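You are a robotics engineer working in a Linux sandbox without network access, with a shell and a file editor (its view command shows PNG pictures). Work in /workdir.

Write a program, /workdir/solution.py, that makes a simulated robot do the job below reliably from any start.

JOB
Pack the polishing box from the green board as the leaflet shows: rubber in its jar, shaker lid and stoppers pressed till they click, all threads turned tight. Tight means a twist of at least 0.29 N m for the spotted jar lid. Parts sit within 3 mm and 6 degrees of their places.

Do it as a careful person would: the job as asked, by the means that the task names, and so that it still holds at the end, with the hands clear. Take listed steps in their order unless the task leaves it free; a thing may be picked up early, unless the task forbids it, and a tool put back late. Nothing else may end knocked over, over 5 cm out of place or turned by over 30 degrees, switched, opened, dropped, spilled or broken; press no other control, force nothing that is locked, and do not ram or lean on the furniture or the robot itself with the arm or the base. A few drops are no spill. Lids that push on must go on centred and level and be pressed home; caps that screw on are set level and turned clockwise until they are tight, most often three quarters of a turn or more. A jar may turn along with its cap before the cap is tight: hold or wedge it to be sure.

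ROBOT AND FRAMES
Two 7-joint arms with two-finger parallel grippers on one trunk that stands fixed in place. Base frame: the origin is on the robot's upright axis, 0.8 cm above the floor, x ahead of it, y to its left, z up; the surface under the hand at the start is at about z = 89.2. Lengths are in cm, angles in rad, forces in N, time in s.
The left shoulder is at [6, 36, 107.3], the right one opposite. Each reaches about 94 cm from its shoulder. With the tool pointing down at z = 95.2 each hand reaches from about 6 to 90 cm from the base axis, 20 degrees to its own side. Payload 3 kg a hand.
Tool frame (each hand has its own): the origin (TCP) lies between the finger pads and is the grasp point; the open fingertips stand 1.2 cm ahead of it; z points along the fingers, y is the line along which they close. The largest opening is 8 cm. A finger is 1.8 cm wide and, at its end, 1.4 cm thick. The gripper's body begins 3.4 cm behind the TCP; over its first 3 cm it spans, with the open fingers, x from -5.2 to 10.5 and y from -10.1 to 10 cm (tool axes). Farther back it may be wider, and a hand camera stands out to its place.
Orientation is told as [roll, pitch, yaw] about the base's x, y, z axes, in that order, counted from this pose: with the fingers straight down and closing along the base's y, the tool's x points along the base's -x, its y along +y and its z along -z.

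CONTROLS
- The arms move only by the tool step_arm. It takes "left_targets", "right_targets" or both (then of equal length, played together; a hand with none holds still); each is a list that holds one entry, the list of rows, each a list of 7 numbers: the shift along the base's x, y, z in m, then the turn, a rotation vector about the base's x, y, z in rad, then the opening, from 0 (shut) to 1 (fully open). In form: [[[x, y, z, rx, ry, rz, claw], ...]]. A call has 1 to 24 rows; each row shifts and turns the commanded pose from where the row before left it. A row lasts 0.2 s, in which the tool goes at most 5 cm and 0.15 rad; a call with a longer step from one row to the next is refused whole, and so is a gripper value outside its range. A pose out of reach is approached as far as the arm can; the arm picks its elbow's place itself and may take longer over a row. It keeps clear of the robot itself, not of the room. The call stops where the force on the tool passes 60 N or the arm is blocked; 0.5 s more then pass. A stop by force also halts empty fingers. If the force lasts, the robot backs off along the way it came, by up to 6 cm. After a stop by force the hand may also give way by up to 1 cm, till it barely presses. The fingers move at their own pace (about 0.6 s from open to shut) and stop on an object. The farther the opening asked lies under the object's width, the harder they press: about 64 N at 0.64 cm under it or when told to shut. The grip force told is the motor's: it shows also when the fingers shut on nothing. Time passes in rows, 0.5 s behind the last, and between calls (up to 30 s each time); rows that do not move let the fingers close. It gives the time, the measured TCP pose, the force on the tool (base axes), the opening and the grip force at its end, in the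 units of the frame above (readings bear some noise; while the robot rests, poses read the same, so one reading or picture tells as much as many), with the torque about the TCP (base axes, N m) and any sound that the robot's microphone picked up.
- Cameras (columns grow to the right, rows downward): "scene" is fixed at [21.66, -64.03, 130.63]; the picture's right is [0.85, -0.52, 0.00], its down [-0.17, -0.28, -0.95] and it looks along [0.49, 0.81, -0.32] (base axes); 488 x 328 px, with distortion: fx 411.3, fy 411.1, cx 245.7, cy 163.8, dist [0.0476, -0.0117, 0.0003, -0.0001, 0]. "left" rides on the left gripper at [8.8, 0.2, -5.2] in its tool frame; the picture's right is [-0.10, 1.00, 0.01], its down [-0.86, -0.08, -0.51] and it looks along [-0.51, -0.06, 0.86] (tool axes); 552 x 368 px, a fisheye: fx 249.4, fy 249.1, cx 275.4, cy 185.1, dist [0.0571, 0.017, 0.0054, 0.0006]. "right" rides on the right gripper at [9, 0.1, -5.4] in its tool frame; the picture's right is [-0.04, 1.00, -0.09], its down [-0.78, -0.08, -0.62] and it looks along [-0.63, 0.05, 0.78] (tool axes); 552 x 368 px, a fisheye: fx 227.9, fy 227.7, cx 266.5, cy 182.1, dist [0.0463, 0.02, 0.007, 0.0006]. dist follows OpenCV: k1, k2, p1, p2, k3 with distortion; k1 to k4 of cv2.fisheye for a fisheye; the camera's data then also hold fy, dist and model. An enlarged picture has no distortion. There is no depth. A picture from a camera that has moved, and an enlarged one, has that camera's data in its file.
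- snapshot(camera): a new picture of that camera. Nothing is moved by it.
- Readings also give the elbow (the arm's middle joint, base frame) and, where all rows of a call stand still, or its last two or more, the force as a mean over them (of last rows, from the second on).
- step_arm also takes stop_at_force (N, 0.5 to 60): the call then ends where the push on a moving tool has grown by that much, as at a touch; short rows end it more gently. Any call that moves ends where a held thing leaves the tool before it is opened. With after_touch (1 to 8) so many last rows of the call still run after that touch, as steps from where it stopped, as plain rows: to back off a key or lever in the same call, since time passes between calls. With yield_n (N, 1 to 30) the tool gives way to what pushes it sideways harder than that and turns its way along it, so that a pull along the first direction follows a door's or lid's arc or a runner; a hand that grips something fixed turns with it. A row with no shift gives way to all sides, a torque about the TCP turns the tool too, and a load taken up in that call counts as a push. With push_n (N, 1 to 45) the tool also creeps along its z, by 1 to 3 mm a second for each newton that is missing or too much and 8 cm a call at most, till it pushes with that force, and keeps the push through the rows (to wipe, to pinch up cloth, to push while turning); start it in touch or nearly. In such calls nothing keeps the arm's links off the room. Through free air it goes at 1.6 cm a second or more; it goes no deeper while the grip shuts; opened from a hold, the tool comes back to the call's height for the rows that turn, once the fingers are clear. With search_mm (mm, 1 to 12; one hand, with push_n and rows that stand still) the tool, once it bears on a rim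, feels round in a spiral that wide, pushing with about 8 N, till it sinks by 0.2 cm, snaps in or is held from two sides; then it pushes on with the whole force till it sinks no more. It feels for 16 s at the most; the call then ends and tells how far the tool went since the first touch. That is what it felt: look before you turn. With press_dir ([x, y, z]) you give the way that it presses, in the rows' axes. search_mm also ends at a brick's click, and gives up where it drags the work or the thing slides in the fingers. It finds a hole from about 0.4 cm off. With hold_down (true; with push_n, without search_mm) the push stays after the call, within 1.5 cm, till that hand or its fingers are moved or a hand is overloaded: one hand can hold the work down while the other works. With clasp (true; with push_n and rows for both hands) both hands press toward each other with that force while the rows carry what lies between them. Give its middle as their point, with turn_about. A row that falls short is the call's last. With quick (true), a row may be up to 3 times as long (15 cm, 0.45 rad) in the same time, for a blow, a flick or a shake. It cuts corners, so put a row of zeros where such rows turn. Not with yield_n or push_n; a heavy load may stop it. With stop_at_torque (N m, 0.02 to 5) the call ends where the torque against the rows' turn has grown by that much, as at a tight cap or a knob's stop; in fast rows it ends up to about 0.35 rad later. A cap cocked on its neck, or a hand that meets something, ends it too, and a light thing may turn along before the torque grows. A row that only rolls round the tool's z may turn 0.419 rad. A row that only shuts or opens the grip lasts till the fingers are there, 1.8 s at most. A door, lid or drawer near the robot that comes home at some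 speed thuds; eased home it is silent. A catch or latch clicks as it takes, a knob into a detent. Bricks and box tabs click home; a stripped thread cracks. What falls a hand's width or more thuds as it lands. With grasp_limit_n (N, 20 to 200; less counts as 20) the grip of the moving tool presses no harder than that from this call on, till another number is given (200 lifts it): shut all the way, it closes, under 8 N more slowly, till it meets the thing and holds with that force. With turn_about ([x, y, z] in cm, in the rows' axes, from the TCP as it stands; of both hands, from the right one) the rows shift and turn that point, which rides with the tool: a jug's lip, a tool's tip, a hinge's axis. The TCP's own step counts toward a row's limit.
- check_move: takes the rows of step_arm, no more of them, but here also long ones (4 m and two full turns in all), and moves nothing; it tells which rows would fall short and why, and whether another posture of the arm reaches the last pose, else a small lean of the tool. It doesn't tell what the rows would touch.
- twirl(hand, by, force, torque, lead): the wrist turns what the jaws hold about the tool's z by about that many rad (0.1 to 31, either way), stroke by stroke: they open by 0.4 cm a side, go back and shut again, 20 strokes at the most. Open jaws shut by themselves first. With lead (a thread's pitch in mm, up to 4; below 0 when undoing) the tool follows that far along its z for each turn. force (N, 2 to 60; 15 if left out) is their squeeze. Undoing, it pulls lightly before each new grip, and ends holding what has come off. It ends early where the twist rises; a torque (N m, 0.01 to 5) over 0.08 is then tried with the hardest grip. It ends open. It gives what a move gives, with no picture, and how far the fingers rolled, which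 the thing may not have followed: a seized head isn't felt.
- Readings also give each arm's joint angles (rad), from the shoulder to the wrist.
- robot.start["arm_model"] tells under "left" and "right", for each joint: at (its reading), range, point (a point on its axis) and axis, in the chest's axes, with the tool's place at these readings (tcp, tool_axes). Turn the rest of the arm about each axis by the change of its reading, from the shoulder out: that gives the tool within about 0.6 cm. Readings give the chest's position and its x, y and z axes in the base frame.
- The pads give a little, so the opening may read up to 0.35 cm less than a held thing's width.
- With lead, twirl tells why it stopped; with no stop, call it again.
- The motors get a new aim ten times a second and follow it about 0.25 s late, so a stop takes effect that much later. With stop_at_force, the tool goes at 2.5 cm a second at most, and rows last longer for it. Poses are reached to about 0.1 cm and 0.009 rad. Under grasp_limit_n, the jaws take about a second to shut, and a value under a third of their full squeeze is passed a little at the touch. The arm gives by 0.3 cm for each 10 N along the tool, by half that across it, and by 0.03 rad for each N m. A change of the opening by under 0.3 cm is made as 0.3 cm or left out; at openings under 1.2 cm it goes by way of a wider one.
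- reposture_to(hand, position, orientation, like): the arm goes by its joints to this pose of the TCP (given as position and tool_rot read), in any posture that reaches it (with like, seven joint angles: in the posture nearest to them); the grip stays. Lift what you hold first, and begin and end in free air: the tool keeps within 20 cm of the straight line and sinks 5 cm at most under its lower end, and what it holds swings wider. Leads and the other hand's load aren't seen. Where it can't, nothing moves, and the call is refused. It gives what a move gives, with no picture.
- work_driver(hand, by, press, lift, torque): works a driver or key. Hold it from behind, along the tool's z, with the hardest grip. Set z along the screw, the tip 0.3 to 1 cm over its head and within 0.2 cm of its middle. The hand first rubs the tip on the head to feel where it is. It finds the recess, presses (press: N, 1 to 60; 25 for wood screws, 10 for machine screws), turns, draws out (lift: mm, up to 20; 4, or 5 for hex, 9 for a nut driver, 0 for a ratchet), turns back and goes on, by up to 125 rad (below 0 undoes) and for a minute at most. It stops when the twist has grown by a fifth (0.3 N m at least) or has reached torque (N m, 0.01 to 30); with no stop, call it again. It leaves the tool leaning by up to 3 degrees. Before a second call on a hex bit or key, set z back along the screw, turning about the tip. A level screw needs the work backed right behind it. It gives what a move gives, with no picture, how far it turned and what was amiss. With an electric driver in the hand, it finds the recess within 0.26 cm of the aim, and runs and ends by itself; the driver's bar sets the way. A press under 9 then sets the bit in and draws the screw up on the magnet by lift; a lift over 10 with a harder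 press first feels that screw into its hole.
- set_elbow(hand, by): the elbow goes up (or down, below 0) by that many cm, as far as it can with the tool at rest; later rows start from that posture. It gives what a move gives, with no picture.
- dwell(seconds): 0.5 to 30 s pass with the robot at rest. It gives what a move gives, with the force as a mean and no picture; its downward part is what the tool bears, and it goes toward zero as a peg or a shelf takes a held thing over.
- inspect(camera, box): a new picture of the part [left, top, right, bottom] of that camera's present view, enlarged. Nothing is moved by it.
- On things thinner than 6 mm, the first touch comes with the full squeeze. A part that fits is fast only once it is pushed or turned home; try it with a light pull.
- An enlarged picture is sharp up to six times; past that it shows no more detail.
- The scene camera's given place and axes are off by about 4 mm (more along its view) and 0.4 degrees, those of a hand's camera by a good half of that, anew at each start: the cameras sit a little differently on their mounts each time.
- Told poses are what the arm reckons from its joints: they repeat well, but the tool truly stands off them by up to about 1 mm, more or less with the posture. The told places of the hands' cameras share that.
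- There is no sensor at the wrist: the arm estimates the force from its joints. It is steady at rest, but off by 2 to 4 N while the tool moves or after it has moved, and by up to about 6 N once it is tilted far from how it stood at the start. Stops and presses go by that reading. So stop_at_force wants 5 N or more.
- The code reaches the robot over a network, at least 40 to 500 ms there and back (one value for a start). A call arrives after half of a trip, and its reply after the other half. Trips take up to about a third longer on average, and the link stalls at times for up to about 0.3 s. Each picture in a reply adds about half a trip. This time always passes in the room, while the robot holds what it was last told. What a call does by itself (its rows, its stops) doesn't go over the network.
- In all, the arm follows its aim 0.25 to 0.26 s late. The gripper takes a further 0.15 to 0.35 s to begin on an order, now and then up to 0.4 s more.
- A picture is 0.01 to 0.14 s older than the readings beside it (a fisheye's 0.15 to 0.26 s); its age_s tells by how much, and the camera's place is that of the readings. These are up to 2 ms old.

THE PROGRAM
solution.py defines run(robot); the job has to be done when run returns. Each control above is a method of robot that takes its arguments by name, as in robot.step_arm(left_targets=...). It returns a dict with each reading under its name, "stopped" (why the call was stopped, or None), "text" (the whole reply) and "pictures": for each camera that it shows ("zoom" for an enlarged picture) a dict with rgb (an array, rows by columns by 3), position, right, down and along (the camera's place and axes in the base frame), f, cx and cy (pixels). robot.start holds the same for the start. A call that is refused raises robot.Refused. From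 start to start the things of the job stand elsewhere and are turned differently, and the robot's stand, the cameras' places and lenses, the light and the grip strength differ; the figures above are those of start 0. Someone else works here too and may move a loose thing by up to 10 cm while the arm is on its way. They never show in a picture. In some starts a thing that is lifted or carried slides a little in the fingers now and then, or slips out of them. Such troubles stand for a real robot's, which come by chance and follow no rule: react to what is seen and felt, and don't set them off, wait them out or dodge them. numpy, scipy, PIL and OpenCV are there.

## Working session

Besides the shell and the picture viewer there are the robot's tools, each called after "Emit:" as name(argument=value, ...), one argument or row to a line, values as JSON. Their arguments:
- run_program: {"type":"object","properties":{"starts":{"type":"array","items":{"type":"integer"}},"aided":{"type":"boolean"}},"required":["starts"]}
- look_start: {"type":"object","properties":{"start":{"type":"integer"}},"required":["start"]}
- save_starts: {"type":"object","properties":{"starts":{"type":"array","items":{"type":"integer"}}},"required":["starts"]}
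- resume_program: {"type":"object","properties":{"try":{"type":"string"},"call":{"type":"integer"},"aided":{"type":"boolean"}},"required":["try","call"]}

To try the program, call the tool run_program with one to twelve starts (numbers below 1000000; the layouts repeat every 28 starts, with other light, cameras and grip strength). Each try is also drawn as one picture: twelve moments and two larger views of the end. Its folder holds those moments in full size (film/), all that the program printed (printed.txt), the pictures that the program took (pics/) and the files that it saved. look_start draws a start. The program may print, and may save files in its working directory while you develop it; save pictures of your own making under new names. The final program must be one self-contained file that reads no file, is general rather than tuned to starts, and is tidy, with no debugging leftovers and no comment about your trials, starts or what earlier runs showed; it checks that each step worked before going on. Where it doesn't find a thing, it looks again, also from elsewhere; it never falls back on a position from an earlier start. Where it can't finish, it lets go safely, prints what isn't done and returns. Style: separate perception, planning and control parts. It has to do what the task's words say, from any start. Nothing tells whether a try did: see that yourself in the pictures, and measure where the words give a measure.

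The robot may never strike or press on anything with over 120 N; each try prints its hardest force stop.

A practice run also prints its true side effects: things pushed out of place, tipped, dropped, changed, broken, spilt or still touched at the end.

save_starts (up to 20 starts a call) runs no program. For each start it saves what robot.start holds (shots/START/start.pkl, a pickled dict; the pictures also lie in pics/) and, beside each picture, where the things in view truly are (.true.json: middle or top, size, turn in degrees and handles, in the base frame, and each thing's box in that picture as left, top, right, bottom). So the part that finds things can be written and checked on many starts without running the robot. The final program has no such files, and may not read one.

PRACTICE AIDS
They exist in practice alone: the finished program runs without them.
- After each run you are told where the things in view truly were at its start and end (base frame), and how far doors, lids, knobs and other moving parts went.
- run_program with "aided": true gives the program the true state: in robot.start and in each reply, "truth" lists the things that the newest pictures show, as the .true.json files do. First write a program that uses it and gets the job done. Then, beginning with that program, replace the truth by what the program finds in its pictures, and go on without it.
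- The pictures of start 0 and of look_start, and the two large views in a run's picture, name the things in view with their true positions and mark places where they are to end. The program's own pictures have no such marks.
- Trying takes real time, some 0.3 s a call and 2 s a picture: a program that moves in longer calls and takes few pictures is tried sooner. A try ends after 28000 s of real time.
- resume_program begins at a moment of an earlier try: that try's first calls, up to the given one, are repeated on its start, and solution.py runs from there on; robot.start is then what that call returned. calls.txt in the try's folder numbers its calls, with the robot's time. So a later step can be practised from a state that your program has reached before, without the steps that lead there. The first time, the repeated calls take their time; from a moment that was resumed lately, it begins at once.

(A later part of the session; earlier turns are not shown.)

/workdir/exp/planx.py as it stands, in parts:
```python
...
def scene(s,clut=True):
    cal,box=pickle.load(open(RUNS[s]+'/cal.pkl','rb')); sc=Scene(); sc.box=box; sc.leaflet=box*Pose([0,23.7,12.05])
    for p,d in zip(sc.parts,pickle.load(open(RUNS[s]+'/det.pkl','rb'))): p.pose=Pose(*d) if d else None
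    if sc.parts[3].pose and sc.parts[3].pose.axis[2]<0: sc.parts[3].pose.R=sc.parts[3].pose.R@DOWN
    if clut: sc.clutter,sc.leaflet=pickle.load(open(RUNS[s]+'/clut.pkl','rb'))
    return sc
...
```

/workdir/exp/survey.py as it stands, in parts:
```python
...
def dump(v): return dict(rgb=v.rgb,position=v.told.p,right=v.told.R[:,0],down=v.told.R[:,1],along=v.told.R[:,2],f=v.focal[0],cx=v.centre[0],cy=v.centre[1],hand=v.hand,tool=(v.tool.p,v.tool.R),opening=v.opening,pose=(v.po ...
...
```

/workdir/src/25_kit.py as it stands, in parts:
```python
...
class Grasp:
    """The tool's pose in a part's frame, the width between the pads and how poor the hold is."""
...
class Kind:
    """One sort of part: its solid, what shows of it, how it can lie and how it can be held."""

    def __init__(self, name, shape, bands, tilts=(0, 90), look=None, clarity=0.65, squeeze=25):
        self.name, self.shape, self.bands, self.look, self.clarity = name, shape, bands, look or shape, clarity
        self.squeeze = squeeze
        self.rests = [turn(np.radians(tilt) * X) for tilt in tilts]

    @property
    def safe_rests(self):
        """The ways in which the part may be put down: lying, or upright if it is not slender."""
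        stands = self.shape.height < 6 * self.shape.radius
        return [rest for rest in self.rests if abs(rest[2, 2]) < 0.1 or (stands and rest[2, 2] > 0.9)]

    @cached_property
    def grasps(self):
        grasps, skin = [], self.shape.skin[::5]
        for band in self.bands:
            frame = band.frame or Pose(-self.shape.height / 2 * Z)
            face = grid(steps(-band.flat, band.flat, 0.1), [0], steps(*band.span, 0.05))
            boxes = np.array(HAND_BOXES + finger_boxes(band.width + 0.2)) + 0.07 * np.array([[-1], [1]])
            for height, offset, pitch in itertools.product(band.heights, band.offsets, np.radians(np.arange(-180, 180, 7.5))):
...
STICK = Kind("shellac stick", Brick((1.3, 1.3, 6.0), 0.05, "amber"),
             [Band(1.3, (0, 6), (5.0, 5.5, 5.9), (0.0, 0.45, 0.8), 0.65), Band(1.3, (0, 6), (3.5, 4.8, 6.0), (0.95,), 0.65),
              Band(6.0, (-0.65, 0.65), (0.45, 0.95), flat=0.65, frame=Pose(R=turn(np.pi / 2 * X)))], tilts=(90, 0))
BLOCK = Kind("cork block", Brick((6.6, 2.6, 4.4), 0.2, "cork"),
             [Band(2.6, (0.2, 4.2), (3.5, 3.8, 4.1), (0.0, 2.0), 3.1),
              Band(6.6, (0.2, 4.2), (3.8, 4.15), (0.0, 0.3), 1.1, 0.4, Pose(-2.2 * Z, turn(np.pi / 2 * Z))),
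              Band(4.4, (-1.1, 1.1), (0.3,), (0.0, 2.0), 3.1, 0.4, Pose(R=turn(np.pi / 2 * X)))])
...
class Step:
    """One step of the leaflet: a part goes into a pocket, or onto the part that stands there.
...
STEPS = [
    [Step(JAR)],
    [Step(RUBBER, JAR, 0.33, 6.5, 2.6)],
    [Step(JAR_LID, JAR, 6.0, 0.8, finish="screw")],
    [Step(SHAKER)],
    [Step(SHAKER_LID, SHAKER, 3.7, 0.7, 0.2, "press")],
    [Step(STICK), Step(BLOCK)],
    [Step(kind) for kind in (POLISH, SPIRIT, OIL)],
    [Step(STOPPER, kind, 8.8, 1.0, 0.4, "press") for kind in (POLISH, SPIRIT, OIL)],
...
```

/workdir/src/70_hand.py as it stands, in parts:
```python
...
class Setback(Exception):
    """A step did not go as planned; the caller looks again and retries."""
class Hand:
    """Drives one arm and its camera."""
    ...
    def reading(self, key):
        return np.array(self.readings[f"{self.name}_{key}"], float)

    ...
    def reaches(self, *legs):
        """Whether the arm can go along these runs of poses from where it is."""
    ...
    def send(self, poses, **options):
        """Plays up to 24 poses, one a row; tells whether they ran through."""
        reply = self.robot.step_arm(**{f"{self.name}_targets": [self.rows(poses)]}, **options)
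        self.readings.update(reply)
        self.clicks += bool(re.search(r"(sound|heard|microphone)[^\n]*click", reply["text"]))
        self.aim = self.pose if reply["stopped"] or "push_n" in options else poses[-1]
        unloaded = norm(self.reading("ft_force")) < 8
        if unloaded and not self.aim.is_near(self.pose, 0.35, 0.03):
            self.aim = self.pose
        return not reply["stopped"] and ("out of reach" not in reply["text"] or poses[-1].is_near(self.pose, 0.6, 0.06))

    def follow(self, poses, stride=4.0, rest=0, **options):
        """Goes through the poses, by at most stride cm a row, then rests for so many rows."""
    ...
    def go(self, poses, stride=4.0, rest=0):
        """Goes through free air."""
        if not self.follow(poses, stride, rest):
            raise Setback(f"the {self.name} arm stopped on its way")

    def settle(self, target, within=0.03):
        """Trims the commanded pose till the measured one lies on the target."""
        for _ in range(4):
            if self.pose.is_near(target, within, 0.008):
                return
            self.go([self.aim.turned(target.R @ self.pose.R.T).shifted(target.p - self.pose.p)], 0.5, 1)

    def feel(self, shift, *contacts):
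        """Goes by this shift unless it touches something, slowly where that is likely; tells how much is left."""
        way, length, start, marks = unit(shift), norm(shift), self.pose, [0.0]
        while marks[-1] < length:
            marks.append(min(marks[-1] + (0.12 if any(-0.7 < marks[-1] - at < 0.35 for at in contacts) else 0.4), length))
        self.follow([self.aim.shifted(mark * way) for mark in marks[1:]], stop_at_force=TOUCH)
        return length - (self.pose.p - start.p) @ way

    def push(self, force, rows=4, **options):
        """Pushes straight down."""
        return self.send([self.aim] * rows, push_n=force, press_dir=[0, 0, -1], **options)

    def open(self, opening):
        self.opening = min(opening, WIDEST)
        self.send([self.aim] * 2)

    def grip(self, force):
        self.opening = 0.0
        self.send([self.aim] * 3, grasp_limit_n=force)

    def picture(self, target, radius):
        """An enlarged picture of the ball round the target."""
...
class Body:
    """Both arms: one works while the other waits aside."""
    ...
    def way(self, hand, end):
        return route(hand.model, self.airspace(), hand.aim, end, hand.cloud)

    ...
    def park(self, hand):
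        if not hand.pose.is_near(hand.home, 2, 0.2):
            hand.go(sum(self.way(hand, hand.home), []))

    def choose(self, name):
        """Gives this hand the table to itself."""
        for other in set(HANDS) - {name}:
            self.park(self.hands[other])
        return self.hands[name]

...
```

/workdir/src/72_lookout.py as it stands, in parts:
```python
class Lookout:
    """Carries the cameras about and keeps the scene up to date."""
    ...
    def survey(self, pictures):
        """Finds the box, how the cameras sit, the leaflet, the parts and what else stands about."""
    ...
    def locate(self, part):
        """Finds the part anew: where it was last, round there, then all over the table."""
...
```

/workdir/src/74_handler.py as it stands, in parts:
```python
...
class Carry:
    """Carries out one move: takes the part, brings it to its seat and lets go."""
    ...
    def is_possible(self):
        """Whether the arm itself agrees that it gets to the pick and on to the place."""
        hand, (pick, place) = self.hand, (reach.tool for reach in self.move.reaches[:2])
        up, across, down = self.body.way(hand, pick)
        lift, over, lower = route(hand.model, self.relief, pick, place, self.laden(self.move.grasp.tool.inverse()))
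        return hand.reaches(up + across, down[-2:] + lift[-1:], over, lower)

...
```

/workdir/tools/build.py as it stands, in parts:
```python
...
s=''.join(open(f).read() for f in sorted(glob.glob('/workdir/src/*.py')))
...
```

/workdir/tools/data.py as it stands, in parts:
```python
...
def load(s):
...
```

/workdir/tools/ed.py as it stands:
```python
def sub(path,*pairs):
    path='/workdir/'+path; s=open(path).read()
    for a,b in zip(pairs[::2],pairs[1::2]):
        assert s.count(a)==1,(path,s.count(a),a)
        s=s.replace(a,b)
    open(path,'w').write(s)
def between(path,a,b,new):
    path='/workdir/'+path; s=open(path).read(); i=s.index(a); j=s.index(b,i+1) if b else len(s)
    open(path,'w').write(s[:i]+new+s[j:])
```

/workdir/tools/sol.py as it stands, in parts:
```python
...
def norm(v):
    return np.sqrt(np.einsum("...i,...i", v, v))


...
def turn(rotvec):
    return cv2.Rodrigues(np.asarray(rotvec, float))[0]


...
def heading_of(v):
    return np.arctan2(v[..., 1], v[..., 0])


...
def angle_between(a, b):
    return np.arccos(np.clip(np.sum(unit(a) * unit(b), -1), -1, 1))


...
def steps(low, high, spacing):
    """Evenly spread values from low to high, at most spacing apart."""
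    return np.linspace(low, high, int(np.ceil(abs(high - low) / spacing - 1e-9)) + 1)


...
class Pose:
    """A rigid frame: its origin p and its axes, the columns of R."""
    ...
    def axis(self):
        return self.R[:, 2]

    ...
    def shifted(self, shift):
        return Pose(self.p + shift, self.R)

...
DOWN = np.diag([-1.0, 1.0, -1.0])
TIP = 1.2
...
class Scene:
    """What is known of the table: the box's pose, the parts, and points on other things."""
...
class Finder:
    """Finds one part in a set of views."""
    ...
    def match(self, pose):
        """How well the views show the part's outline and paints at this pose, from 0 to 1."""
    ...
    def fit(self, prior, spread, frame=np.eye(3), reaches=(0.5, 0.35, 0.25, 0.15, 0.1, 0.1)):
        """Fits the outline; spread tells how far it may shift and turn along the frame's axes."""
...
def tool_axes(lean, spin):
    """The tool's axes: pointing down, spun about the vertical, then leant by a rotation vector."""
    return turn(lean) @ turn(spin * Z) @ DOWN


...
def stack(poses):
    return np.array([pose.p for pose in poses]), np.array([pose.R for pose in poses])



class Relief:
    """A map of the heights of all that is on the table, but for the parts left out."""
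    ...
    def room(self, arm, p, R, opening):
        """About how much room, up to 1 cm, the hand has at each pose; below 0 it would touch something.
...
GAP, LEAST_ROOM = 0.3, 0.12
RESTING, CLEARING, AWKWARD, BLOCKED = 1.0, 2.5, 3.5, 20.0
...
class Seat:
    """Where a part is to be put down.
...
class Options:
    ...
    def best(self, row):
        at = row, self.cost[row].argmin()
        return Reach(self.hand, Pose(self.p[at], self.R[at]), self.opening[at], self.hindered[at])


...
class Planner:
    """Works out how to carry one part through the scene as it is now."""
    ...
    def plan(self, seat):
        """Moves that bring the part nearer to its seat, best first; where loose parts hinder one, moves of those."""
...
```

```bash
cd /workdir && sed -n '/^def run/,$p' runs/011_start24/solution.py | head -40;  tail -40 runs/011_start24/log.txt | cut -c1-200; grep -n "lid" runs/009_start24/log.txt | head -0; tail -24 runs/009_start24/log.txt | cut -c1-200
```

```text
def run(robot):
    b=Ex(robot); A=np.array; h='left'; Z=A([0,0,1.]); b.open[h]=0
    def regrip():
        b.move(h,o=7,still=2)
        P=b.c('jar lid')+.4*Z
        b.move(h,P,pitch(0,-1.2)); b.move(h,P,pitch(0,.8)); b.move(h,P,pitch(0,.8)); b.st(h,'back','jar lid','rubber jar')
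        b.move(h,o=0,still=2,grasp_limit_n=200)
        b.move(h,still=5,push_n=45); b.st(h,'push','jar lid','rubber jar')
    def go(t,rows,**k):
        b.last=robot.step_arm(left_targets=[[list(map(float,r)) for r in rows]],**k); b.st(h,t,'jar lid','rubber jar','board')
    T=[[0,0,0,0,0,-.04,0]]*6; S=[[0]*7]
    regrip()
    go('still',S*3)
    for i in range(3): go('plain',T)
    for k in range(2):
        go('deeper',[[0,0,-.0012,0,0,0,0]]+S*2)
        for i in range(3): go('plain',T)
    regrip()
    for k in range(4):
        x=b.pose(h)[1][:,0]
        go('tilt',[[0,0,0,*(x*.025),0]]+S*2,push_n=40,turn_about=[0,0,-5.6])
        for i in range(2): go('turn',T[:4],push_n=40)
    b.leave(h,7.5,'polishing box')
    b.save()
back 137.2 [63.58, 8.94, 99.75] [-0.002, 0.002, 0.8] F [-0.4, -0.4, -0.6] M [0.11, -0.14, 0.02] w 7.03 0.0 {} | [63.6, 8.9, 99.4] 6.0 0 | [63.6, 8.9, 96.4] -25.0 0 
push 141.1 [63.63, 8.92, 99.72] [-0.004, 0.002, 0.798] F [-11.1, 7.3, 45.0] M [0.42, 0.52, -0.02] w 5.54 49.0 {} | [63.6, 8.9, 99.4] 6.0 0 | [63.6, 8.9, 96.3] -25.0 0 
still 142.5 [63.65, 8.89, 99.75] [-0.004, 0.0, 0.8] F [-10.4, 6.7, 44.7] M [0.39, 0.5, 0.02] w 5.54 48.9 {} | [63.6, 8.9, 99.4] 6.0 0 | [63.6, 8.9, 96.3] -25.0 0 | [66.2, 1.1, 91.5] -100.0 0 
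plain 144.5 [63.64, 8.89, 99.75] [-0.003, -0.005, 0.574] F [-14.7, 7.9, 45.4] M [0.15, 0.32, 0.38] w 5.54 48.6 {} | [63.6, 8.9, 99.4] -7.0 0 | [63.6, 8.9, 96.3] -38.0 0 | [66.2, 1.1, 91.5] -100.0 0 
plain 146.4 [63.68, 8.89, 99.75] [-0.005, -0.012, 0.332] F [-11.4, 6.3, 44.8] M [0.48, 0.17, 0.28] w 5.54 48.9 {} | [63.7, 8.9, 99.4] -20.0 0 | [63.7, 8.9, 96.3] -52.0 0 | [66.2, 1.1, 91.5] -100.0 0 
plain 148.3 [63.68, 8.88, 99.75] [-0.005, -0.016, 0.092] F [-11.7, 8.9, 45.1] M [0.2, 0.08, 0.4] w 5.54 49.1 {} | [63.7, 8.9, 99.4] -34.0 0 | [63.6, 8.9, 96.3] -65.0 0 | [66.2, 1.1, 91.5] -100.0 0 
deeper 149.5 [63.68, 8.87, 99.74] [-0.005, -0.015, 0.085] F [-11.4, 8.9, 46.5] M [0.2, 0.15, 0.25] w 5.54 48.9 {} | [63.7, 8.9, 99.4] -35.0 0 | [63.7, 8.9, 96.3] -66.0 0 | [66.2, 1.1, 91.5] -100.0 0 
plain 151.3 [63.71, 8.88, 99.73] [-0.002, -0.018, -0.147] F [-12.0, 8.6, 47.0] M [-0.06, 0.08, 0.4] w 5.54 48.6 {} | [63.7, 8.9, 99.4] -48.0 0 | [63.7, 8.9, 96.3] -79.0 0 | [66.2, 1.1, 91.5] -100.0 0 
plain 153.1 [63.71, 8.86, 99.73] [-0.002, -0.021, -0.382] F [-11.4, 9.3, 46.9] M [-0.22, 0.2, 0.54] w 5.54 49.1 {} | [63.7, 8.9, 99.4] -61.0 0 | [63.7, 8.9, 96.3] -93.0 0 | [66.2, 1.1, 91.5] -100.0 0 
plain 154.9 [63.72, 8.88, 99.73] [-0.002, -0.021, -0.627] F [-10.3, 9.5, 46.8] M [-0.14, 0.34, 0.44] w 5.54 49.0 {} | [63.7, 8.9, 99.4] -75.0 0 | [63.7, 8.9, 96.3] -107.0 0 | [66.2, 1.1, 91.5] -100.0 
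deeper 156.1 [63.73, 8.86, 99.73] [-0.002, -0.021, -0.635] F [-10.6, 9.9, 48.6] M [-0.13, 0.36, 0.23] w 5.54 49.1 {} | [63.7, 8.9, 99.4] -76.0 0 | [63.7, 8.9, 96.3] -107.0 0 | [66.2, 1.1, 91.5] -100.0
plain 157.9 [63.74, 8.83, 99.73] [-0.002, -0.021, -0.862] F [-10.2, 7.2, 49.3] M [-0.16, 0.41, 0.37] w 5.54 49.3 {} | [63.7, 8.8, 99.4] -89.0 0 | [63.7, 8.8, 96.3] -120.0 0 | [66.2, 1.1, 91.5] -100.0 
plain 159.7 [63.72, 8.83, 99.73] [0.0, -0.022, -1.107] F [-13.3, 8.2, 50.0] M [-0.25, 0.42, 0.51] w 5.54 48.7 {} | [63.7, 8.8, 99.4] -103.0 0 | [63.7, 8.8, 96.3] -134.0 0 | [66.2, 1.1, 91.5] -100.0 0 
plain 161.5 [63.76, 8.82, 99.72] [-0.002, -0.019, -1.344] F [-9.0, 6.7, 49.2] M [-0.4, 0.51, 0.55] w 5.54 49.4 {} | [63.7, 8.8, 99.4] -116.0 0 | [63.7, 8.8, 96.3] -148.0 0 | [66.2, 1.1, 91.5] -100.0 0
back 169.3 [63.74, 8.71, 99.72] [0.004, 0.002, 0.796] F [-0.3, 2.0, 0.2] M [-0.04, 0.03, 0.07] w 7.03 0.0 {} | [63.7, 8.8, 99.4] -116.0 0 | [63.7, 8.8, 96.4] -148.0 0 
push 172.7 [63.68, 8.74, 99.76] [-0.005, -0.005, 0.796] F [-13.1, 8.1, 44.7] M [0.2, 0.48, -0.03] w 5.5 48.6 {} | [63.8, 8.8, 99.4] -116.0 0 | [63.8, 8.8, 96.3] -148.0 0 
tilt 173.9 [63.65, 8.77, 99.76] [-0.014, -0.004, 0.795] F [-10.8, 5.2, 39.4] M [0.75, 0.64, 0.02] w 5.5 48.8 {} | [63.7, 8.9, 99.4] -116.0 1 | [63.7, 8.8, 96.3] -148.0 0 | [66.2, 1.1, 91.5] -100.0 0 
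turn 175.3 [63.61, 8.71, 99.76] [-0.017, -0.007, 0.644] F [-7.6, 3.4, 37.5] M [0.39, 0.68, 0.28] w 5.5 48.6 {} | [63.7, 8.8, 99.4] -125.0 1 | [63.7, 8.7, 96.3] -156.0 1 | [66.2, 1.1, 91.5] -100.0 0 
turn 176.7 [63.62, 8.77, 99.75] [-0.019, -0.008, 0.487] F [-6.7, 3.6, 39.2] M [0.68, 0.79, 0.25] w 5.5 49.0 {} | [63.7, 8.8, 99.4] -134.0 1 | [63.7, 8.8, 96.3] -165.0 1 | [66.2, 1.1, 91.5] -100.0 0 
tilt 177.9 [63.6, 8.88, 99.8] [-0.031, -0.012, 0.477] F [-7.5, 3.4, 39.9] M [0.87, 0.84, 0.09] w 5.5 48.8 {} | [63.7, 8.9, 99.4] -135.0 1 | [63.7, 8.8, 96.4] -166.0 1 | [66.2, 1.1, 91.5] -100.0 0 
turn 179.3 [63.56, 8.88, 99.8] [-0.035, -0.015, 0.323] F [-7.2, 3.5, 39.8] M [0.8, 0.68, 0.18] w 5.5 48.7 {} | [63.7, 8.9, 99.4] -143.0 1 | [63.7, 8.8, 96.4] -175.0 1 | [66.2, 1.1, 91.5] -100.0 0 
turn 180.7 [63.63, 8.86, 99.79] [-0.029, -0.014, 0.162] F [-8.5, 3.5, 37.7] M [0.81, 0.35, 0.26] w 5.5 49.2 {} | [63.7, 8.8, 99.4] -153.0 1 | [63.7, 8.8, 96.4] 176.0 1 | [66.2, 1.1, 91.5] -100.0 0 
tilt 181.9 [63.64, 9.03, 99.82] [-0.061, -0.012, 0.159] F [-7.8, 3.7, 39.9] M [0.88, 0.23, 0.03] w 5.5 48.7 {} | [63.8, 9.0, 99.5] -153.0 3 | [63.8, 8.9, 96.4] 176.0 3 | [66.2, 1.1, 91.5] -100.0 0 
turn 183.3 [63.63, 9.03, 99.82] [-0.056, -0.014, 0.002] F [-9.5, 2.6, 40.7] M [0.89, 0.13, 0.21] w 5.5 48.2 {} | [63.8, 9.0, 99.5] -162.0 3 | [63.7, 8.9, 96.4] 167.0 2 | [66.3, 1.1, 91.5] -100.0 0 
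turn 184.6 [63.69, 9.05, 99.81] [-0.051, -0.014, -0.159] F [-8.2, 6.2, 39.3] M [0.69, 0.05, 0.1] w 5.5 49.0 {} | [63.8, 9.0, 99.5] -171.0 2 | [63.8, 8.9, 96.4] 158.0 2 | [66.3, 1.1, 91.5] -100.0 0 
tilt 185.8 [63.73, 9.19, 99.83] [-0.077, -0.021, -0.162] F [-7.7, 4.4, 39.8] M [0.83, 0.0, 0.04] w 5.5 49.2 {} | [63.8, 9.1, 99.5] -171.0 4 | [63.8, 9.0, 96.4] 157.0 3 | [66.3, 1.1, 91.5] -100.0 0 
turn 187.2 [63.78, 9.24, 99.83] [-0.079, -0.014, -0.316] F [-7.5, 4.0, 41.0] M [0.87, 0.09, 0.2] w 5.5 48.6 {} | [63.9, 9.2, 99.5] 180.0 4 | [63.7, 9.0, 96.5] 149.0 4 | [66.3, 1.1, 91.5] -100.0 0 
turn 188.7 [63.75, 9.2, 99.82] [-0.073, -0.019, -0.476] F [-6.8, 2.9, 40.9] M [1.04, -0.24, 0.27] w 5.5 48.4 {} | [63.8, 9.1, 99.5] 171.0 3 | [63.7, 9.0, 96.4] 139.0 3 | [66.3, 1.1, 91.5] -100.0 0 
left 192.3 [63.58, 9.3, 109.54] [-0.103, -0.005, -0.485] F [0.2, 1.1, -1.8] M [-0.03, -0.02, -0.03] w 7.51 0.1 {} | [66.2, 1.1, 93.3] -100.0 0 
down 67.7 [63.37, 8.83, 100.5] [-0.002, 0.002, 1.405] F [-0.5, 0.4, 0.4] M [-0.03, -0.03, 0.09] w 5.5 28.5 {'stopped': 'nd): the force on the tool changed by as muc'} | [63.4, 8.8, 99.7] 87.0 0 | [63.
search 75.5 [63.14, 8.86, 100.51] [-0.016, -0.004, 1.41] F [1.9, 1.2, -0.4] M [0.04, 0.12, 0.05] w 5.5 28.6 {'stopped': 'd): it sank and bears again, or is held from', ' since the first touch': [-0.22
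turn 77.1 [63.19, 8.86, 100.46] [-0.014, -0.002, 0.915] F [-1.2, 2.5, 19.3] M [0.34, 0.35, -0.01] w 5.47 47.7 {} | [63.2, 8.8, 99.7] 59.0 1 | [63.2, 8.8, 96.4] 144.0 1 
turn 78.7 [63.21, 8.85, 100.41] [-0.011, -0.009, 0.412] F [-1.1, 2.8, 18.9] M [0.34, 0.24, 0.03] w 5.47 47.9 {} | [63.2, 8.8, 99.6] 30.0 1 | [63.3, 8.8, 96.4] 144.0 1 
turn 80.3 [63.28, 8.85, 100.37] [-0.009, -0.009, -0.087] F [-1.4, 2.8, 19.5] M [0.44, -0.01, 0.09] w 5.47 47.8 {} | [63.3, 8.8, 99.6] 1.0 0 | [63.3, 8.8, 96.4] 143.0 0 
turn 81.9 [63.29, 8.85, 100.34] [-0.007, -0.01, -0.586] F [-2.4, 3.4, 18.5] M [0.32, -0.14, 0.03] w 5.47 48.0 {} | [63.3, 8.8, 99.6] -27.0 0 | [63.3, 8.8, 96.4] 143.0 0 
turn 83.5 [63.34, 8.85, 100.3] [-0.007, -0.011, -1.089] F [-2.2, 3.6, 21.4] M [0.14, -0.1, 0.11] w 5.47 47.8 {} | [63.3, 8.8, 99.5] -56.0 0 | [63.3, 8.8, 96.4] 143.0 0 
turn 85.1 [63.33, 8.84, 100.27] [-0.004, -0.009, -1.588] F [0.0, 2.1, 19.5] M [-0.14, -0.04, 0.14] w 5.47 47.8 {} | [63.3, 8.8, 99.5] -85.0 0 | [63.3, 8.8, 96.4] 143.0 0 
turn 86.7 [63.31, 8.8, 100.24] [-0.004, -0.005, -2.089] F [0.2, 2.5, 19.3] M [-0.22, -0.08, -0.01] w 5.47 48.0 {} | [63.3, 8.8, 99.5] -113.0 0 | [63.3, 8.8, 96.4] 143.0 0 
turn 88.3 [63.29, 8.79, 100.21] [-0.004, -0.002, -2.588] F [1.2, 4.4, 21.4] M [-0.14, -0.13, 0.13] w 5.47 47.9 {} | [63.3, 8.8, 99.4] -142.0 0 | [63.3, 8.8, 96.4] 143.0 0 
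turn 89.9 [63.36, 8.75, 100.19] [-0.007, 0.0, -3.082] F [1.7, 2.8, 18.4] M [-0.19, -0.07, 0.18] w 5.47 47.3 {} | [63.3, 8.8, 99.4] -170.0 0 | [63.4, 8.8, 96.4] 136.0 0 
left 93.1 [63.14, 8.82, 110.98] [-0.012, -0.005, -3.093] F [-0.5, 0.3, -0.2] M [0.05, -0.14, 0.05] w 7.48 0.0 {} | [65.9, 1.2, 93.3] -99.0 0 
```

```bash
cd /workdir && cp -r src bak/src2 && cat > src/76_finish.py <<'EOF'


TIGHT, PRESS = 0.29, 45.0


class Closer:
    """Presses or screws home a part that has been set on its host."""

    def __init__(self, body, scene, part):
        self.body, self.scene, self.part = body, scene, part

    def approach(self, plans, opening):
        """Hovers over the first of the plans, each a hand and its poses, that the arm can carry out."""
        for name, poses in plans:
            hand = self.body.choose(name)
            hand.opening = opening
            legs = self.body.way(hand, poses[0].shifted(1.6 * Z))
            if hand.reaches(*legs, poses):
                hand.go(sum(legs, []), rest=1)
                hand.settle(poses[0].shifted(1.6 * Z))
                return hand, poses
        raise Setback(f"no hand gets at the {self.part.kind.name}")

    def press(self):
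        """Presses with the shut fingers till the part clicks."""
        hand, _ = self.approach(presses(self.scene, self.body.arms, self.part), 0.0)
        clicks = hand.clicks
        if hand.feel(-2.4 * Z, 1.1, 1.6) < 0.2:
            raise Setback(f"the {self.part.kind.name} is not on its place")
        for force in (25, PRESS, PRESS):
            if hand.clicks == clicks:
                hand.push(force)
        for _ in range(6):
            if hand.clicks == clicks and norm(hand.force) < 52:
                hand.send([hand.aim.shifted(-0.12 * Z)] * 2)
        hand.follow([hand.aim.shifted(3 * Z)], 0.7)
        return hand.clicks > clicks

    def screw(self):
        """Turns the lid clockwise, pressing the jar into its pocket, till the twist is well above tight."""
        turned, twists, opening = 0.0, [], 2 * self.part.kind.shape.radius + 1.6
        for _ in range(6):
            hand, (start, *_, end) = hand_and_poses = self.approach(strokes(self.scene, self.body.arms, self.part, opening), opening)
            hand.feel(start.p - hand.pose.p, 1.6)
            hand.grip(200)
            if abs(hand.width - 2 * self.part.kind.shape.radius) > 0.3:
                hand.open(opening)
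                raise Setback(f"the {self.part.kind.name} is not on its place")
            for _ in hand_and_poses[1][1:]:
                snug = turned > 4.2
                wedge = 0.06 * self.scene.box.R[:, 0] * (turned > 6.5 and norm(hand.force[:2]) < 13)
                hand.send([hand.aim.turned(turn(-share * STROKE * Z)).shifted(wedge) for share in (0, 0.25, 0.5, 0.75, 1)],
                          push_n=PRESS if snug else 20, press_dir=[0, 0, -1])
                turned += STROKE
                twists += [hand.reading("moment")[2]] * snug
                if len(twists) > 5 and np.mean(twists[-5:]) > TIGHT + 0.11:
                    break
            hand.push(TOUCH)
            hand.open(opening)
            hand.follow([hand.aim.shifted(2 * Z)], 0.7)
            if len(twists) > 5 and np.mean(twists[-5:]) > TIGHT + 0.11:
                return True
        return False
EOF
cat >> src/60_route.py <<'EOF'


STROKE = 0.25


def presses(scene, arms, part):
    """Hands, each with a tool pose at which its shut fingertips bear on the middle of the part's top; best first."""
    top, grasps = part.kind.shape.height / 2 * Z, []
    for pitch in np.radians(np.arange(-30, 31, 10)):
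        axes = turn(pitch * Y) @ DOWN
        grasps.append(Grasp(Pose(top - axes @ [-0.7 * np.sign(axes[2, 0]), 0, TIP], axes), 0.0, 4 * abs(pitch)))
    planner = Planner(scene, arms, part, grasps)
    plans = [(options.cost[row].min() + grasp.cost, options.hand, [options.best(row).tool])
             for options in (planner.options(hand, Seat(part.pose, 2.0)) for hand in arms) for row, grasp in enumerate(grasps)]
    return [plan[1:] for plan in sorted(plans, key=lambda plan: plan[0]) if plan[0] < BLOCKED]


def strokes(scene, arms, part, opening):
    """Hands, each with the tool poses of the longest clockwise turn that it can give the lid; best first."""
    relief, place, plans = Relief(scene, part), part.pose.p + 0.95 * Z, []
    for hand, arm in arms.items():
        spins = heading_of(place - arm.shoulder) + arm.roll_range.mean() + steps(2.5, -2.5, STROKE)
        poses = [Pose(place, tool_axes(0 * Z, spin)) for spin in spins]
        postures = arm.postures(*stack([pose.shifted(2 * Z) for pose in poses]))
        runs, count = ndimage.label(np.isfinite(postures.cost) & (relief.room(arm, *stack(poses), opening) > LEAST_ROOM))
        for run in range(1, count + 1):
            plans.append((postures.cost.min() - 0.1 * np.sum(runs == run), hand, list(itertools.compress(poses, runs == run))))
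    return [plan[1:] for plan in sorted(plans, key=lambda plan: plan[0]) if len(plan[2]) > 2]
EOF
cat > src/78_job.py <<'EOF'


class Packer:
    """Works through the leaflet, looking again and retrying after each setback."""

    def __init__(self, robot):
        self.scene = Scene()
        self.body = Body(robot, self.scene)
        self.lookout = Lookout(self.body, self.scene)
        self.done = []

    def pending(self, group):
        return [step for step in group if step not in self.done]

    def work(self):
        for group in STEPS:
            for _ in range(12 * len(group)):
                if self.pending(group):
                    self.advance(self.pending(group))
            if self.pending(group):
                raise Setback("too many setbacks")

    def next_carry(self, pending):
        """The best carry that brings one of the pending steps nearer."""
        pairs = [(step, part) for step in pending for part in self.scene.parts if part.kind is step.kind and not part.packed]
        for step, part in sorted(pairs, key=lambda pair: -round(pair[1].pose.axis[2])):
            seat = Seat(self.scene.box * step.place, step.depth, step.short, step)
            for move in itertools.islice(Planner(self.scene, self.body.arms, part).plan(seat), 40):
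                carry = Carry(self.body, self.scene, move)
                if carry.is_possible():
                    return carry
        raise Setback(f"no way was found to fetch the {pending[0].kind.name}")

    def advance(self, pending):
        carry = self.next_carry(pending)
        try:
            carry.run()
            if carry.move.seat.step:
                return self.finish(carry.move.seat.step, carry.part, carry.hand)
        except Shifted as setback:
            return print(setback)
        except Setback as setback:
            print(f"{setback}; looking again")
        self.lookout.locate(carry.part)

    def finish(self, step, part, hand):
        """Checks that the part sits in its place, and closes it if it is a lid or a stopper."""
        self.lookout.confirm(part, hand)
        closer = Closer(self.body, self.scene, part)
        if step.finish and not getattr(closer, step.finish)():
            print(f"the {step.name} did not go home")
        part.packed = True
        self.done.append(step)

    def withdraw(self):
        for hand in self.body.hands.values():
            self.body.park(hand)


def run(robot):
    packer = Packer(robot)
    try:
        packer.lookout.survey(robot.start["pictures"])
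        packer.work()
    except Setback as setback:
        print(f"Stopped: {setback}.")
    packer.withdraw()
    left = [step.name for step in packer.pending(sum(STEPS, []))]
    print("Not done: " + ", ".join(left) if left else "The box is packed.")
EOF
python3 - <<'EOF'
import sys; sys.path.insert(0,'tools')
from ed import *
sub('src/25_kit.py','    [Step(STICK), Step(BLOCK)],\n','    [Step(STICK)],\n    [Step(BLOCK)],\n')
sub('src/70_hand.py','''    @property
    def width(self):''','''    @property
    def force(self):
        return self.reading("ft_force")

    @property
    def width(self):''','norm(self.reading("ft_force")) < 8','norm(self.force) < 8')
open('src/72_lookout.py','a').write('''
    def confirm(self, part, hand):
        """Checks from where the hand hovers that the part shows at its place."""
        finder = Finder(self.scene, part, [hand.picture(part.pose.p, 8)])
        pose = finder.fit(part.pose, (0.1, 0.1, 0.15, 0.02, 0.02, 0.02))
        return finder.match(pose), pose
''')
EOF
cat > exp/log.py <<'EOF'
# ---- dev harness ----
import pickle,time,traceback,builtins,base64,zlib
cv2.setNumThreads(1)
TN={'stone polish bottle':'polish bottle','stone spirit bottle':'spirit bottle','stone oil bottle':'oil bottle','small rubber jar':'jar','small polishing rubber':'rubber','pumice shaker':'shaker','short polish brush':'brush','small cork block':'cork block','cork stopper':'stopper'}
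class G: log=None; n=0; t=0; truth={}; packer=None; ev=None; depth=0; texts=set(); fresh=[]
def L(*a): print(' '*G.depth+' '.join(str(x) for x in a),file=G.log)
def r2(v,d=2): return [round(float(x),d)+0 for x in v]
def note_truth(T):
    out=[]; G.fresh=T
    for t in T:
        name=TN.get(t['name'],t['name']); c=np.array(t['centre'])
        if name=='stopper':
            old=[k for k in G.truth if k.startswith('stopper')]
            near=[k for k in old if norm(np.array(G.truth[k]['centre'])-c)<1.2]
            gone=[k for k in old if all(norm(np.array(G.truth[k]['centre'])-u['centre'])>=1.2 for u in T if u['name']==t['name'])]
            name=near[0] if near else f'stopper{len(old)}' if len(old)<3 else min(gone or old,key=lambda k:(-G.truth[k].get('moved',0) if G.truth[k].get('moved',0)>G.n-8 else 0,norm(np.array(G.truth[k]['centre'])-c)))
        o=G.truth.get(name); t=dict(t); G.truth[name]=t
        t['ref']=o['ref'] if o else (c,t.get('tilt',0)); t['moved']=o['moved'] if o else 0
        if norm(t['ref'][0]-c)>.15 or abs(t['ref'][1]-t.get('tilt',0))>2:
            t['ref']=(c,t.get('tilt',0)); t['moved']=G.n; out.append(f"{name}@{t['centre']} y{t.get('yaw')} t{t.get('tilt',0)}")
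    return out
class Proxy:
    def __init__(s,r): s.r=r; s.start=r.start; s.Refused=r.Refused
    def __getattr__(s,k):
        def f(**a):
            try: r=getattr(s.r,k)(**a)
            except s.r.Refused as e: G.n+=1; L(G.n,k,'REFUSED',e); raise
            G.n+=1; G.t=r.get('t',G.t); mv=note_truth(r.get('truth') or [])
            if k=='step_arm':
                h='left' if 'left_targets' in a else 'right'; o={x:v for x,v in a.items() if 'targets' not in x and x!='press_dir'}
                extra=[l for l in r['text'].split('\n') if not re.match(r'(t:|left_|right_|chest|left joints|right joints)',l)]
                L(f"{G.n} {G.t:.0f}s {h[0]}{len(a[h+'_targets'][0])}",r[h+'_position'],r2(r[h+'_tool_rot']),'F',r2(r[h+'_ft_force'],0),'Mz',r[h+'_moment'][2],'w',r[h+'_grip_width'],o or '','|'.join(extra)[:230],*mv)
            elif k=='check_move':
                if 'every row is in reach' not in r['text']: L(G.n,'check',r['text'][:200].replace('\n','|'))
            else: L(G.n,k,*mv)
            return r
        return f
pp=lambda P:None if P is None else (P.p,P.R)
def state():
    k=G.packer; s=k.scene
    return dict(n=G.n,box=pp(s.box),leaflet=pp(s.leaflet),parts=[(pp(p.pose),p.packed) for p in s.parts],done=[sum(STEPS,[]).index(x) for x in k.done],
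      hands={n:(pp(h.aim),h.opening,pp(h.lens_offset)) for n,h in k.body.hands.items()},truth=dict(G.truth))
def event(kind,**a): pickle.dump(dict(kind=kind,**state(),**a),G.ev); G.ev.flush()
def err(part,pose=None):
    pose=pose or part.pose
    if pose is None: return f'{part.kind.name}: none'
    T=[t for n,t in G.truth.items() if n.rstrip('012')==part.kind.name]; s=f'{part.kind.name}: {r2(pose.p)} tilt {np.degrees(angle_between(pose.axis,Z)):.0f}'
    if T: t=min(T,key=lambda t:norm(pose.p-t['centre'])); s+=f" err {r2(pose.p-t['centre'])} true tilt {t.get('tilt',0)}"
    return s
def hook(cls,name,before=None,after=None):
    f=getattr(cls,name) if cls else globals()[name]
    def g(*a,**k):
        if before: L('>',name,before(*a,**k))
        G.depth+=1; G.stack.append(name)
        try: r=f(*a,**k)
        except Setback as e: L('!',name,e); raise
        finally: G.depth-=1; G.stack.pop()
        if after: L('<',name,after(r,*a,**k))
        return r
    setattr(cls,name,g) if cls else globals().__setitem__(name,g)
G.stack=[]; G.carry=None
lean=lambda P:int(np.degrees(angle_between(P.axis,-Z))+.5)*(1 if P.R[2,0]>=0 else -1)
def _adv(k,p):
    event('advance',clutter=k.scene.clutter.astype(np.float32),readings={x:v for x,v in k.body.hands['left'].readings.items() if x!='pictures'}); return f'=========== {[s.name for s in p]} call {G.n} t {G.t:.0f} cpu {time.process_time():.0f}'
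def _run(c):
    G.carry=c; m=c.move; return f'{err(c.part)} {c.hand.name} leans {[lean(r.tool) for r in m.reaches]} w {m.grasp.width} at {r2(m.grasp.tool.p)} cost {m.cost:.1f} to {r2(m.seat.pose.p)} {"SEAT" if m.seat.step else "rest"}'
def _pic(v,h,*a):
    c=G.carry; event('view',hand=h.name,tool=pp(v.tool),opening=v.opening,scale=v.scale,stack=list(G.stack),part=c and c.scene.parts.index(c.part),held=c and pp(c.held),step=c and c.move.seat.step and sum(STEPS,[]).index(c.move.seat.step))
_p=Hand.picture
def _picture(h,*a): v=_p(h,*a); _pic(v,h); return v
Hand.picture=_picture
hook(Packer,'advance',_adv)
hook(Carry,'run',_run,lambda r,c:err(c.part))
hook(Carry,'take',None,lambda r,c:err(c.part))
hook(Carry,'regard',None,lambda v,c,*a:err(c.part,c.hand.pose*c.held)+f' match {Finder(c.scene,c.part,[v]).match(v.tool*c.held):.2f}')
hook(Carry,'lower',lambda c,s,p:r2(p.p),lambda r,c,s,p:f'{r} left {c.hand.pose.p[2]-p.p[2]:.2f}')
hook(Carry,'set_aside',lambda c:'')
hook(None,'sighted_place',None,lambda r,sc,s,v:r2(r.p-s.pose.p))
hook(Lookout,'locate',lambda l,p:err(p),lambda r,l,p:err(p))
hook(Lookout,'confirm',None,lambda r,l,p,*a:f'{r[0]:.2f} '+err(p,r[1]) if r else err(p))
hook(Lookout,'survey',None,lambda r,l,*a:'\n'.join([f"box {r2(l.scene.box.p)} {np.degrees(heading_of(l.scene.box.R[:,0])):.1f} true {[(t['centre'],t['yaw']) for n,t in G.truth.items() if 'box' in n]} clutter {len(l.scene.clutter)}"]+[err(p) for p in l.scene.parts]))
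for n in ('press','screw'): hook(Closer,n,lambda c:err(c.part),lambda r,c:f'{r} '+err(c.part))
def print(*a,**k):
    builtins.print(*a,**k)
    if 'file' not in k: L('PRINT',*a)
_i=Packer.__init__
def _init(k,robot):
    _i(k,robot); G.packer=k
    if RESUME:
        S=RESUME; P=lambda x:x and Pose(*x); s=k.scene; s.box,s.leaflet,s.clutter=P(S['box']),P(S['leaflet']),S['clutter'].astype(float); G.n=S['n']; G.truth=S['truth']
        for p,(a,b) in zip(s.parts,S['parts']): p.pose,p.packed=P(a),b
        k.done=[sum(STEPS,[])[i] for i in S['done']]
        for n,h in k.body.hands.items(): a,h.opening,o=S['hands'][n]; h.aim,h.lens_offset=P(a),P(o); h.readings.update(S['readings'])
        k.lookout.survey=lambda *a:None
        if S.get('count'):
            adv=k.advance; left=[S['count']]
            def limited(p):
                if not left[0]: raise Setback('enough')
                left[0]-=1; return adv(p)
            k.advance=limited
Packer.__init__=_init
RESUME=None
_main=run
def run(robot):
    G.log=open('log.txt','w',buffering=1); G.ev=open('events.pkl','wb'); p=Proxy(robot)
    if RESUME: p.start=RESUME['start']
    else: note_truth(robot.start.get('truth') or [])
    pickle.dump(dict(p.start),open('start.pkl','wb'))
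    try: _main(p)
    except Exception: L(traceback.format_exc()); print(traceback.format_exc()[-600:])
    L('END',G.n,G.t,'cpu',time.process_time()); event('end')
EOF
cat > tools/resume.py <<'EOF'
"""resume.py RUNDIR CALL [count]: builds a solution that takes up the state saved at the advance with that call number"""
import sys,pickle,base64,zlib,subprocess,numpy as np
def events(d):
    f=open(f'/workdir/runs/{d}/events.pkl','rb')
    while True:
        try: yield pickle.load(f)
        except EOFError: return
if __name__=='__main__':
    d,n=sys.argv[1],int(sys.argv[2])
    S=[e for e in events(d) if e['kind']=='advance' and e['n']==n][0]
    S['start']=pickle.load(open(f'/workdir/runs/{d}/start.pkl','rb')); S['count']=int(sys.argv[3]) if len(sys.argv)>3 else 0
    for p in S['start']['pictures'].values(): p['rgb']=np.zeros_like(p['rgb'])
    open('/tmp/res.py','w').write(f"RESUME=pickle.loads(zlib.decompress(base64.b64decode({base64.b64encode(zlib.compress(pickle.dumps(S)))!r})))\n")
    subprocess.run(['python3','/workdir/tools/build.py','/workdir/exp/log.py','/tmp/res.py',*sys.argv[4:]])
EOF
python3 tools/build.py exp/log.py && python3 -m pyflakes tools/sol.py 2>/dev/null; python3 -c "
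import solution"
```

```text
(no output)
```

Emit:
run_program(
  starts=[0,1,2],
  aided=true,
)

```text
start 0: the program ran to its end; ended at 3770 s after 1431 calls; force stops 0; side effects: none; picture: runs/017_start0/film.png
truly, at the start (base frame, cm): stone polish bottle middle [74.8, -4.9, 95.3], turned 53.0 degrees; stone spirit bottle middle [70.4, -23.6, 91.2], turned 167.0 degrees; stone oil bottle middle [67.9, -2.6, 95.3], turned -139.0 degrees; small rubber jar middle [68.9, 51.0, 92.6], turned -79.0 degrees; small polishing rubber middle [77.0, 48.2, 92.0], turned -172.0 degrees; pumice shaker middle [69.9, 34.2, 92.6], turned -74.0 degrees; short polish brush middle [65.4, 44.1, 96.6], turned 174.0 degrees; shellac stick middle [58.8, -3.2, 91.1], turned 131.0 degrees; small cork block middle [50.7, -15.3, 90.5], turned 18.0 degrees; cork stopper middle [57.9, -8.5, 91.5], turned -40.0 degrees; cork stopper middle [51.1, 2.3, 90.3], turned 140.0 degrees; cork stopper middle [48.5, -5.9, 90.2], turned 2.0 degrees; spotted jar lid middle [74.4, 40.7, 91.1], turned 110.0 degrees; shaker lid middle [90.7, 38.5, 89.8], turned 155.0 degrees; fitted polishing box middle [68.5, 14.6, 92.9], turned -104.0 degrees; baize work board middle [68.7, 14.6, 91.1], turned -104.0 degrees
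truly, at the end (base frame, cm): stone polish bottle middle [75.1, -5.3, 95.3], turned 53.0 degrees; stone spirit bottle middle [70.4, -23.6, 91.2], turned 167.0 degrees; stone oil bottle middle [68.2, -3.0, 95.3], turned -139.0 degrees; small rubber jar middle [65.8, 21.9, 96.0], turned -123.0 degrees; small polishing rubber middle [65.7, 21.8, 95.8], turned -164.0 degrees; pumice shaker middle [53.2, 31.8, 91.4], turned 126.0 degrees; short polish brush middle [65.8, 43.8, 96.6], turned 174.0 degrees; shellac stick middle [59.1, -3.4, 91.1], turned 25.0 degrees; small cork block middle [50.7, -15.3, 90.5], turned 18.0 degrees; cork stopper middle [58.2, -8.8, 91.5], turned -40.0 degrees; cork stopper middle [51.1, 2.3, 90.3], turned 140.0 degrees; cork stopper middle [48.5, -5.9, 90.2], turned 2.0 degrees; spotted jar lid middle [65.8, 21.9, 99.1], turned 167.0 degrees; shaker lid middle [90.7, 38.5, 89.8], turned 155.0 degrees
the spotted jar lid did not go home
the shaker did not go into its place; looking again
the shaker did not go into its place; looking again
the shaker did not go into its place; looking again
the shaker did not go into its place; looking again
the shaker did not go into its place; looking again
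the shaker did not go into its place; looking again
the shaker did not go into its place; looking again
the shaker did not go into its place; looking again
the shaker did not go into its place; looking again
the shaker did not go into its place; looking again
the shaker did not go into its place; looking again
the shaker did not go into its place; looking again
Stopped: too many setbacks.
Not done: shaker, shaker lid, shellac stick, cork block, polish bottle, spirit bottle, oil bottle, stopper of the polish bottle, stopper of the spirit bottle, stopper of the oil bottle, brush

start 1: the program ran to its end; ended at 2404 s after 1072 calls; force stops 0; side effects: none; picture: runs/017_start1/film.png
truly, at the start (base frame, cm): stone polish bottle middle [54.2, -23.7, 95.1], turned -66.0 degrees; stone spirit bottle middle [62.1, -23.9, 95.1], turned -31.0 degrees; stone oil bottle middle [59.6, -19.3, 95.1], turned -46.0 degrees; small rubber jar middle [76.5, 12.2, 93.6], turned -164.0 degrees; small polishing rubber middle [72.3, 33.1, 91.8], turned -25.0 degrees; pumice shaker middle [66.9, 16.4, 92.4], turned 35.0 degrees; short polish brush middle [65.6, 26.1, 96.5], turned -139.0 degrees; shellac stick middle [51.5, -14.6, 90.9], turned 103.0 degrees; small cork block middle [43.1, -3.9, 90.3], turned 96.0 degrees; cork stopper middle [42.0, -21.6, 91.3], turned 85.0 degrees; cork stopper middle [43.7, -30.1, 90.1], turned 109.0 degrees; cork stopper middle [57.3, -34.7, 90.1], turned 176.0 degrees; spotted jar lid middle [80.9, 24.8, 90.5], turned -180.0 degrees; shaker lid middle [88.0, 17.6, 89.6], turned 28.0 degrees; fitted polishing box middle [63.4, -0.8, 92.7], turned -114.0 degrees; baize work board middle [63.6, -0.8, 90.9], turned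 -114.0 degrees
truly, at the end (base frame, cm): stone polish bottle middle [54.4, -23.5, 95.1], turned -67.0 degrees; stone spirit bottle middle [62.2, -23.7, 95.1], turned -31.0 degrees; stone oil bottle middle [59.8, -19.1, 95.1], turned -46.0 degrees; small rubber jar middle [62.3, 7.6, 95.8], turned -154.0 degrees; small polishing rubber middle [62.3, 7.8, 95.6], turned 9.0 degrees; pumice shaker middle [59.0, 1.4, 95.0], turned -40.0 degrees; short polish brush middle [65.9, 26.3, 96.5], turned -139.0 degrees; shellac stick middle [51.7, -14.3, 90.9], turned 37.0 degrees; small cork block middle [43.1, -3.9, 90.3], turned 96.0 degrees; cork stopper middle [42.2, -21.3, 91.3], turned 85.0 degrees; cork stopper middle [43.7, -30.1, 90.1], turned 109.0 degrees; cork stopper middle [57.3, -34.7, 90.1], turned 176.0 degrees; spotted jar lid middle [62.3, 7.6, 98.9], turned 23.0 degrees; shaker lid middle [59.0, 1.4, 97.1], turned -110.0 degrees
the spotted jar lid did not go home
the shaker did not go into its place; looking again
the shaker did not go into its place; looking again
the shaker did not go into its place; looking again
the shaker did not go into its place; looking again
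the shaker did not go into its place; looking again
the shaker lid did not go home
the shellac stick is not where it was; looking again
the shellac stick is not where it was; looking again
the shellac stick is not where it was; looking again
the shellac stick is not where it was; looking again
the shellac stick is not where it was; looking again
the shellac stick is not where it was; looking again
the shellac stick is not where it was; looking again
the shellac stick is not where it was; looking again
the shellac stick is not where it was; looking again
the shellac stick is not where it was; looking again
the shellac stick is not where it was; looking again
the shellac stick is not where it was; looking again
Stopped: too many setbacks.
Not done: shellac stick, cork block, polish bottle, spirit bottle, oil bottle, stopper of the polish bottle, stopper of the spirit bottle, stopper of the oil bottle, brush

start 2: the program ran to its end; ended at 2033 s after 827 calls; force stops 0; side effects: none; picture: runs/017_start2/film.png
truly, at the start (base frame, cm): stone polish bottle middle [69.3, -22.0, 95.5], turned 177.0 degrees; stone spirit bottle middle [65.9, -29.1, 95.5], turned -49.0 degrees; stone oil bottle middle [61.7, -18.7, 95.5], turned -52.0 degrees; small rubber jar middle [68.0, 34.5, 92.8], turned -18.0 degrees; small polishing rubber middle [63.6, 23.0, 93.4], turned 85.0 degrees; pumice shaker middle [68.4, 15.3, 92.8], turned 127.0 degrees; short polish brush middle [59.1, 29.3, 96.8], turned -38.0 degrees; shellac stick middle [55.9, -17.3, 91.3], turned 127.0 degrees; small cork block middle [49.7, -29.3, 92.4], turned -120.0 degrees; cork stopper middle [55.4, -25.6, 91.7], turned 69.0 degrees; cork stopper middle [45.0, -14.2, 90.5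], turned -100.0 degrees; cork stopper middle [48.5, -5.1, 90.5], turned -42.0 degrees; spotted jar lid middle [72.0, 24.1, 91.3], turned -118.0 degrees; shaker lid middle [82.6, 26.4, 90.6], turned -98.0 degrees; fitted polishing box middle [63.6, -0.1, 93.1], turned -100.0 degrees; baize work board middle [63.8, -0.2, 91.3], turned -100.0 degrees
truly, at the end (base frame, cm): stone polish bottle middle [69.5, 6.8, 96.7], turned 89.0 degrees; stone spirit bottle middle [68.3, -0.2, 96.7], turned -19.0 degrees; stone oil bottle middle [67.1, -6.8, 96.7], turned -46.0 degrees; small rubber jar middle [61.4, 7.9, 96.2], turned -108.0 degrees; small polishing rubber middle [61.4, 8.0, 96.0], turned 34.0 degrees; pumice shaker middle [59.8, 1.1, 95.4], turned 50.0 degrees; short polish brush middle [66.7, -10.9, 98.1], turned 11.0 degrees; shellac stick middle [62.4, -10.0, 95.2], turned 170.0 degrees; small cork block middle [58.2, -6.3, 95.2], turned -99.0 degrees; cork stopper middle [69.5, 6.8, 101.8], turned 81.0 degrees; cork stopper middle [67.1, -6.8, 101.8], turned 113.0 degrees; cork stopper middle [68.3, -0.2, 101.8], turned -102.0 degrees; spotted jar lid middle [61.4, 7.9, 99.3], turned -102.0 degrees; shaker lid middle [59.8, 1.1, 97.5], turned 129.0 degrees
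the shaker lid has shifted
the shaker lid did not go home
the shellac stick did not go into its place; looking again
the right arm stopped on its way; looking again
the stopper of the polish bottle did not go home
the stopper of the spirit bottle did not go home
the stopper of the oil bottle did not go home
The box is packed.
```

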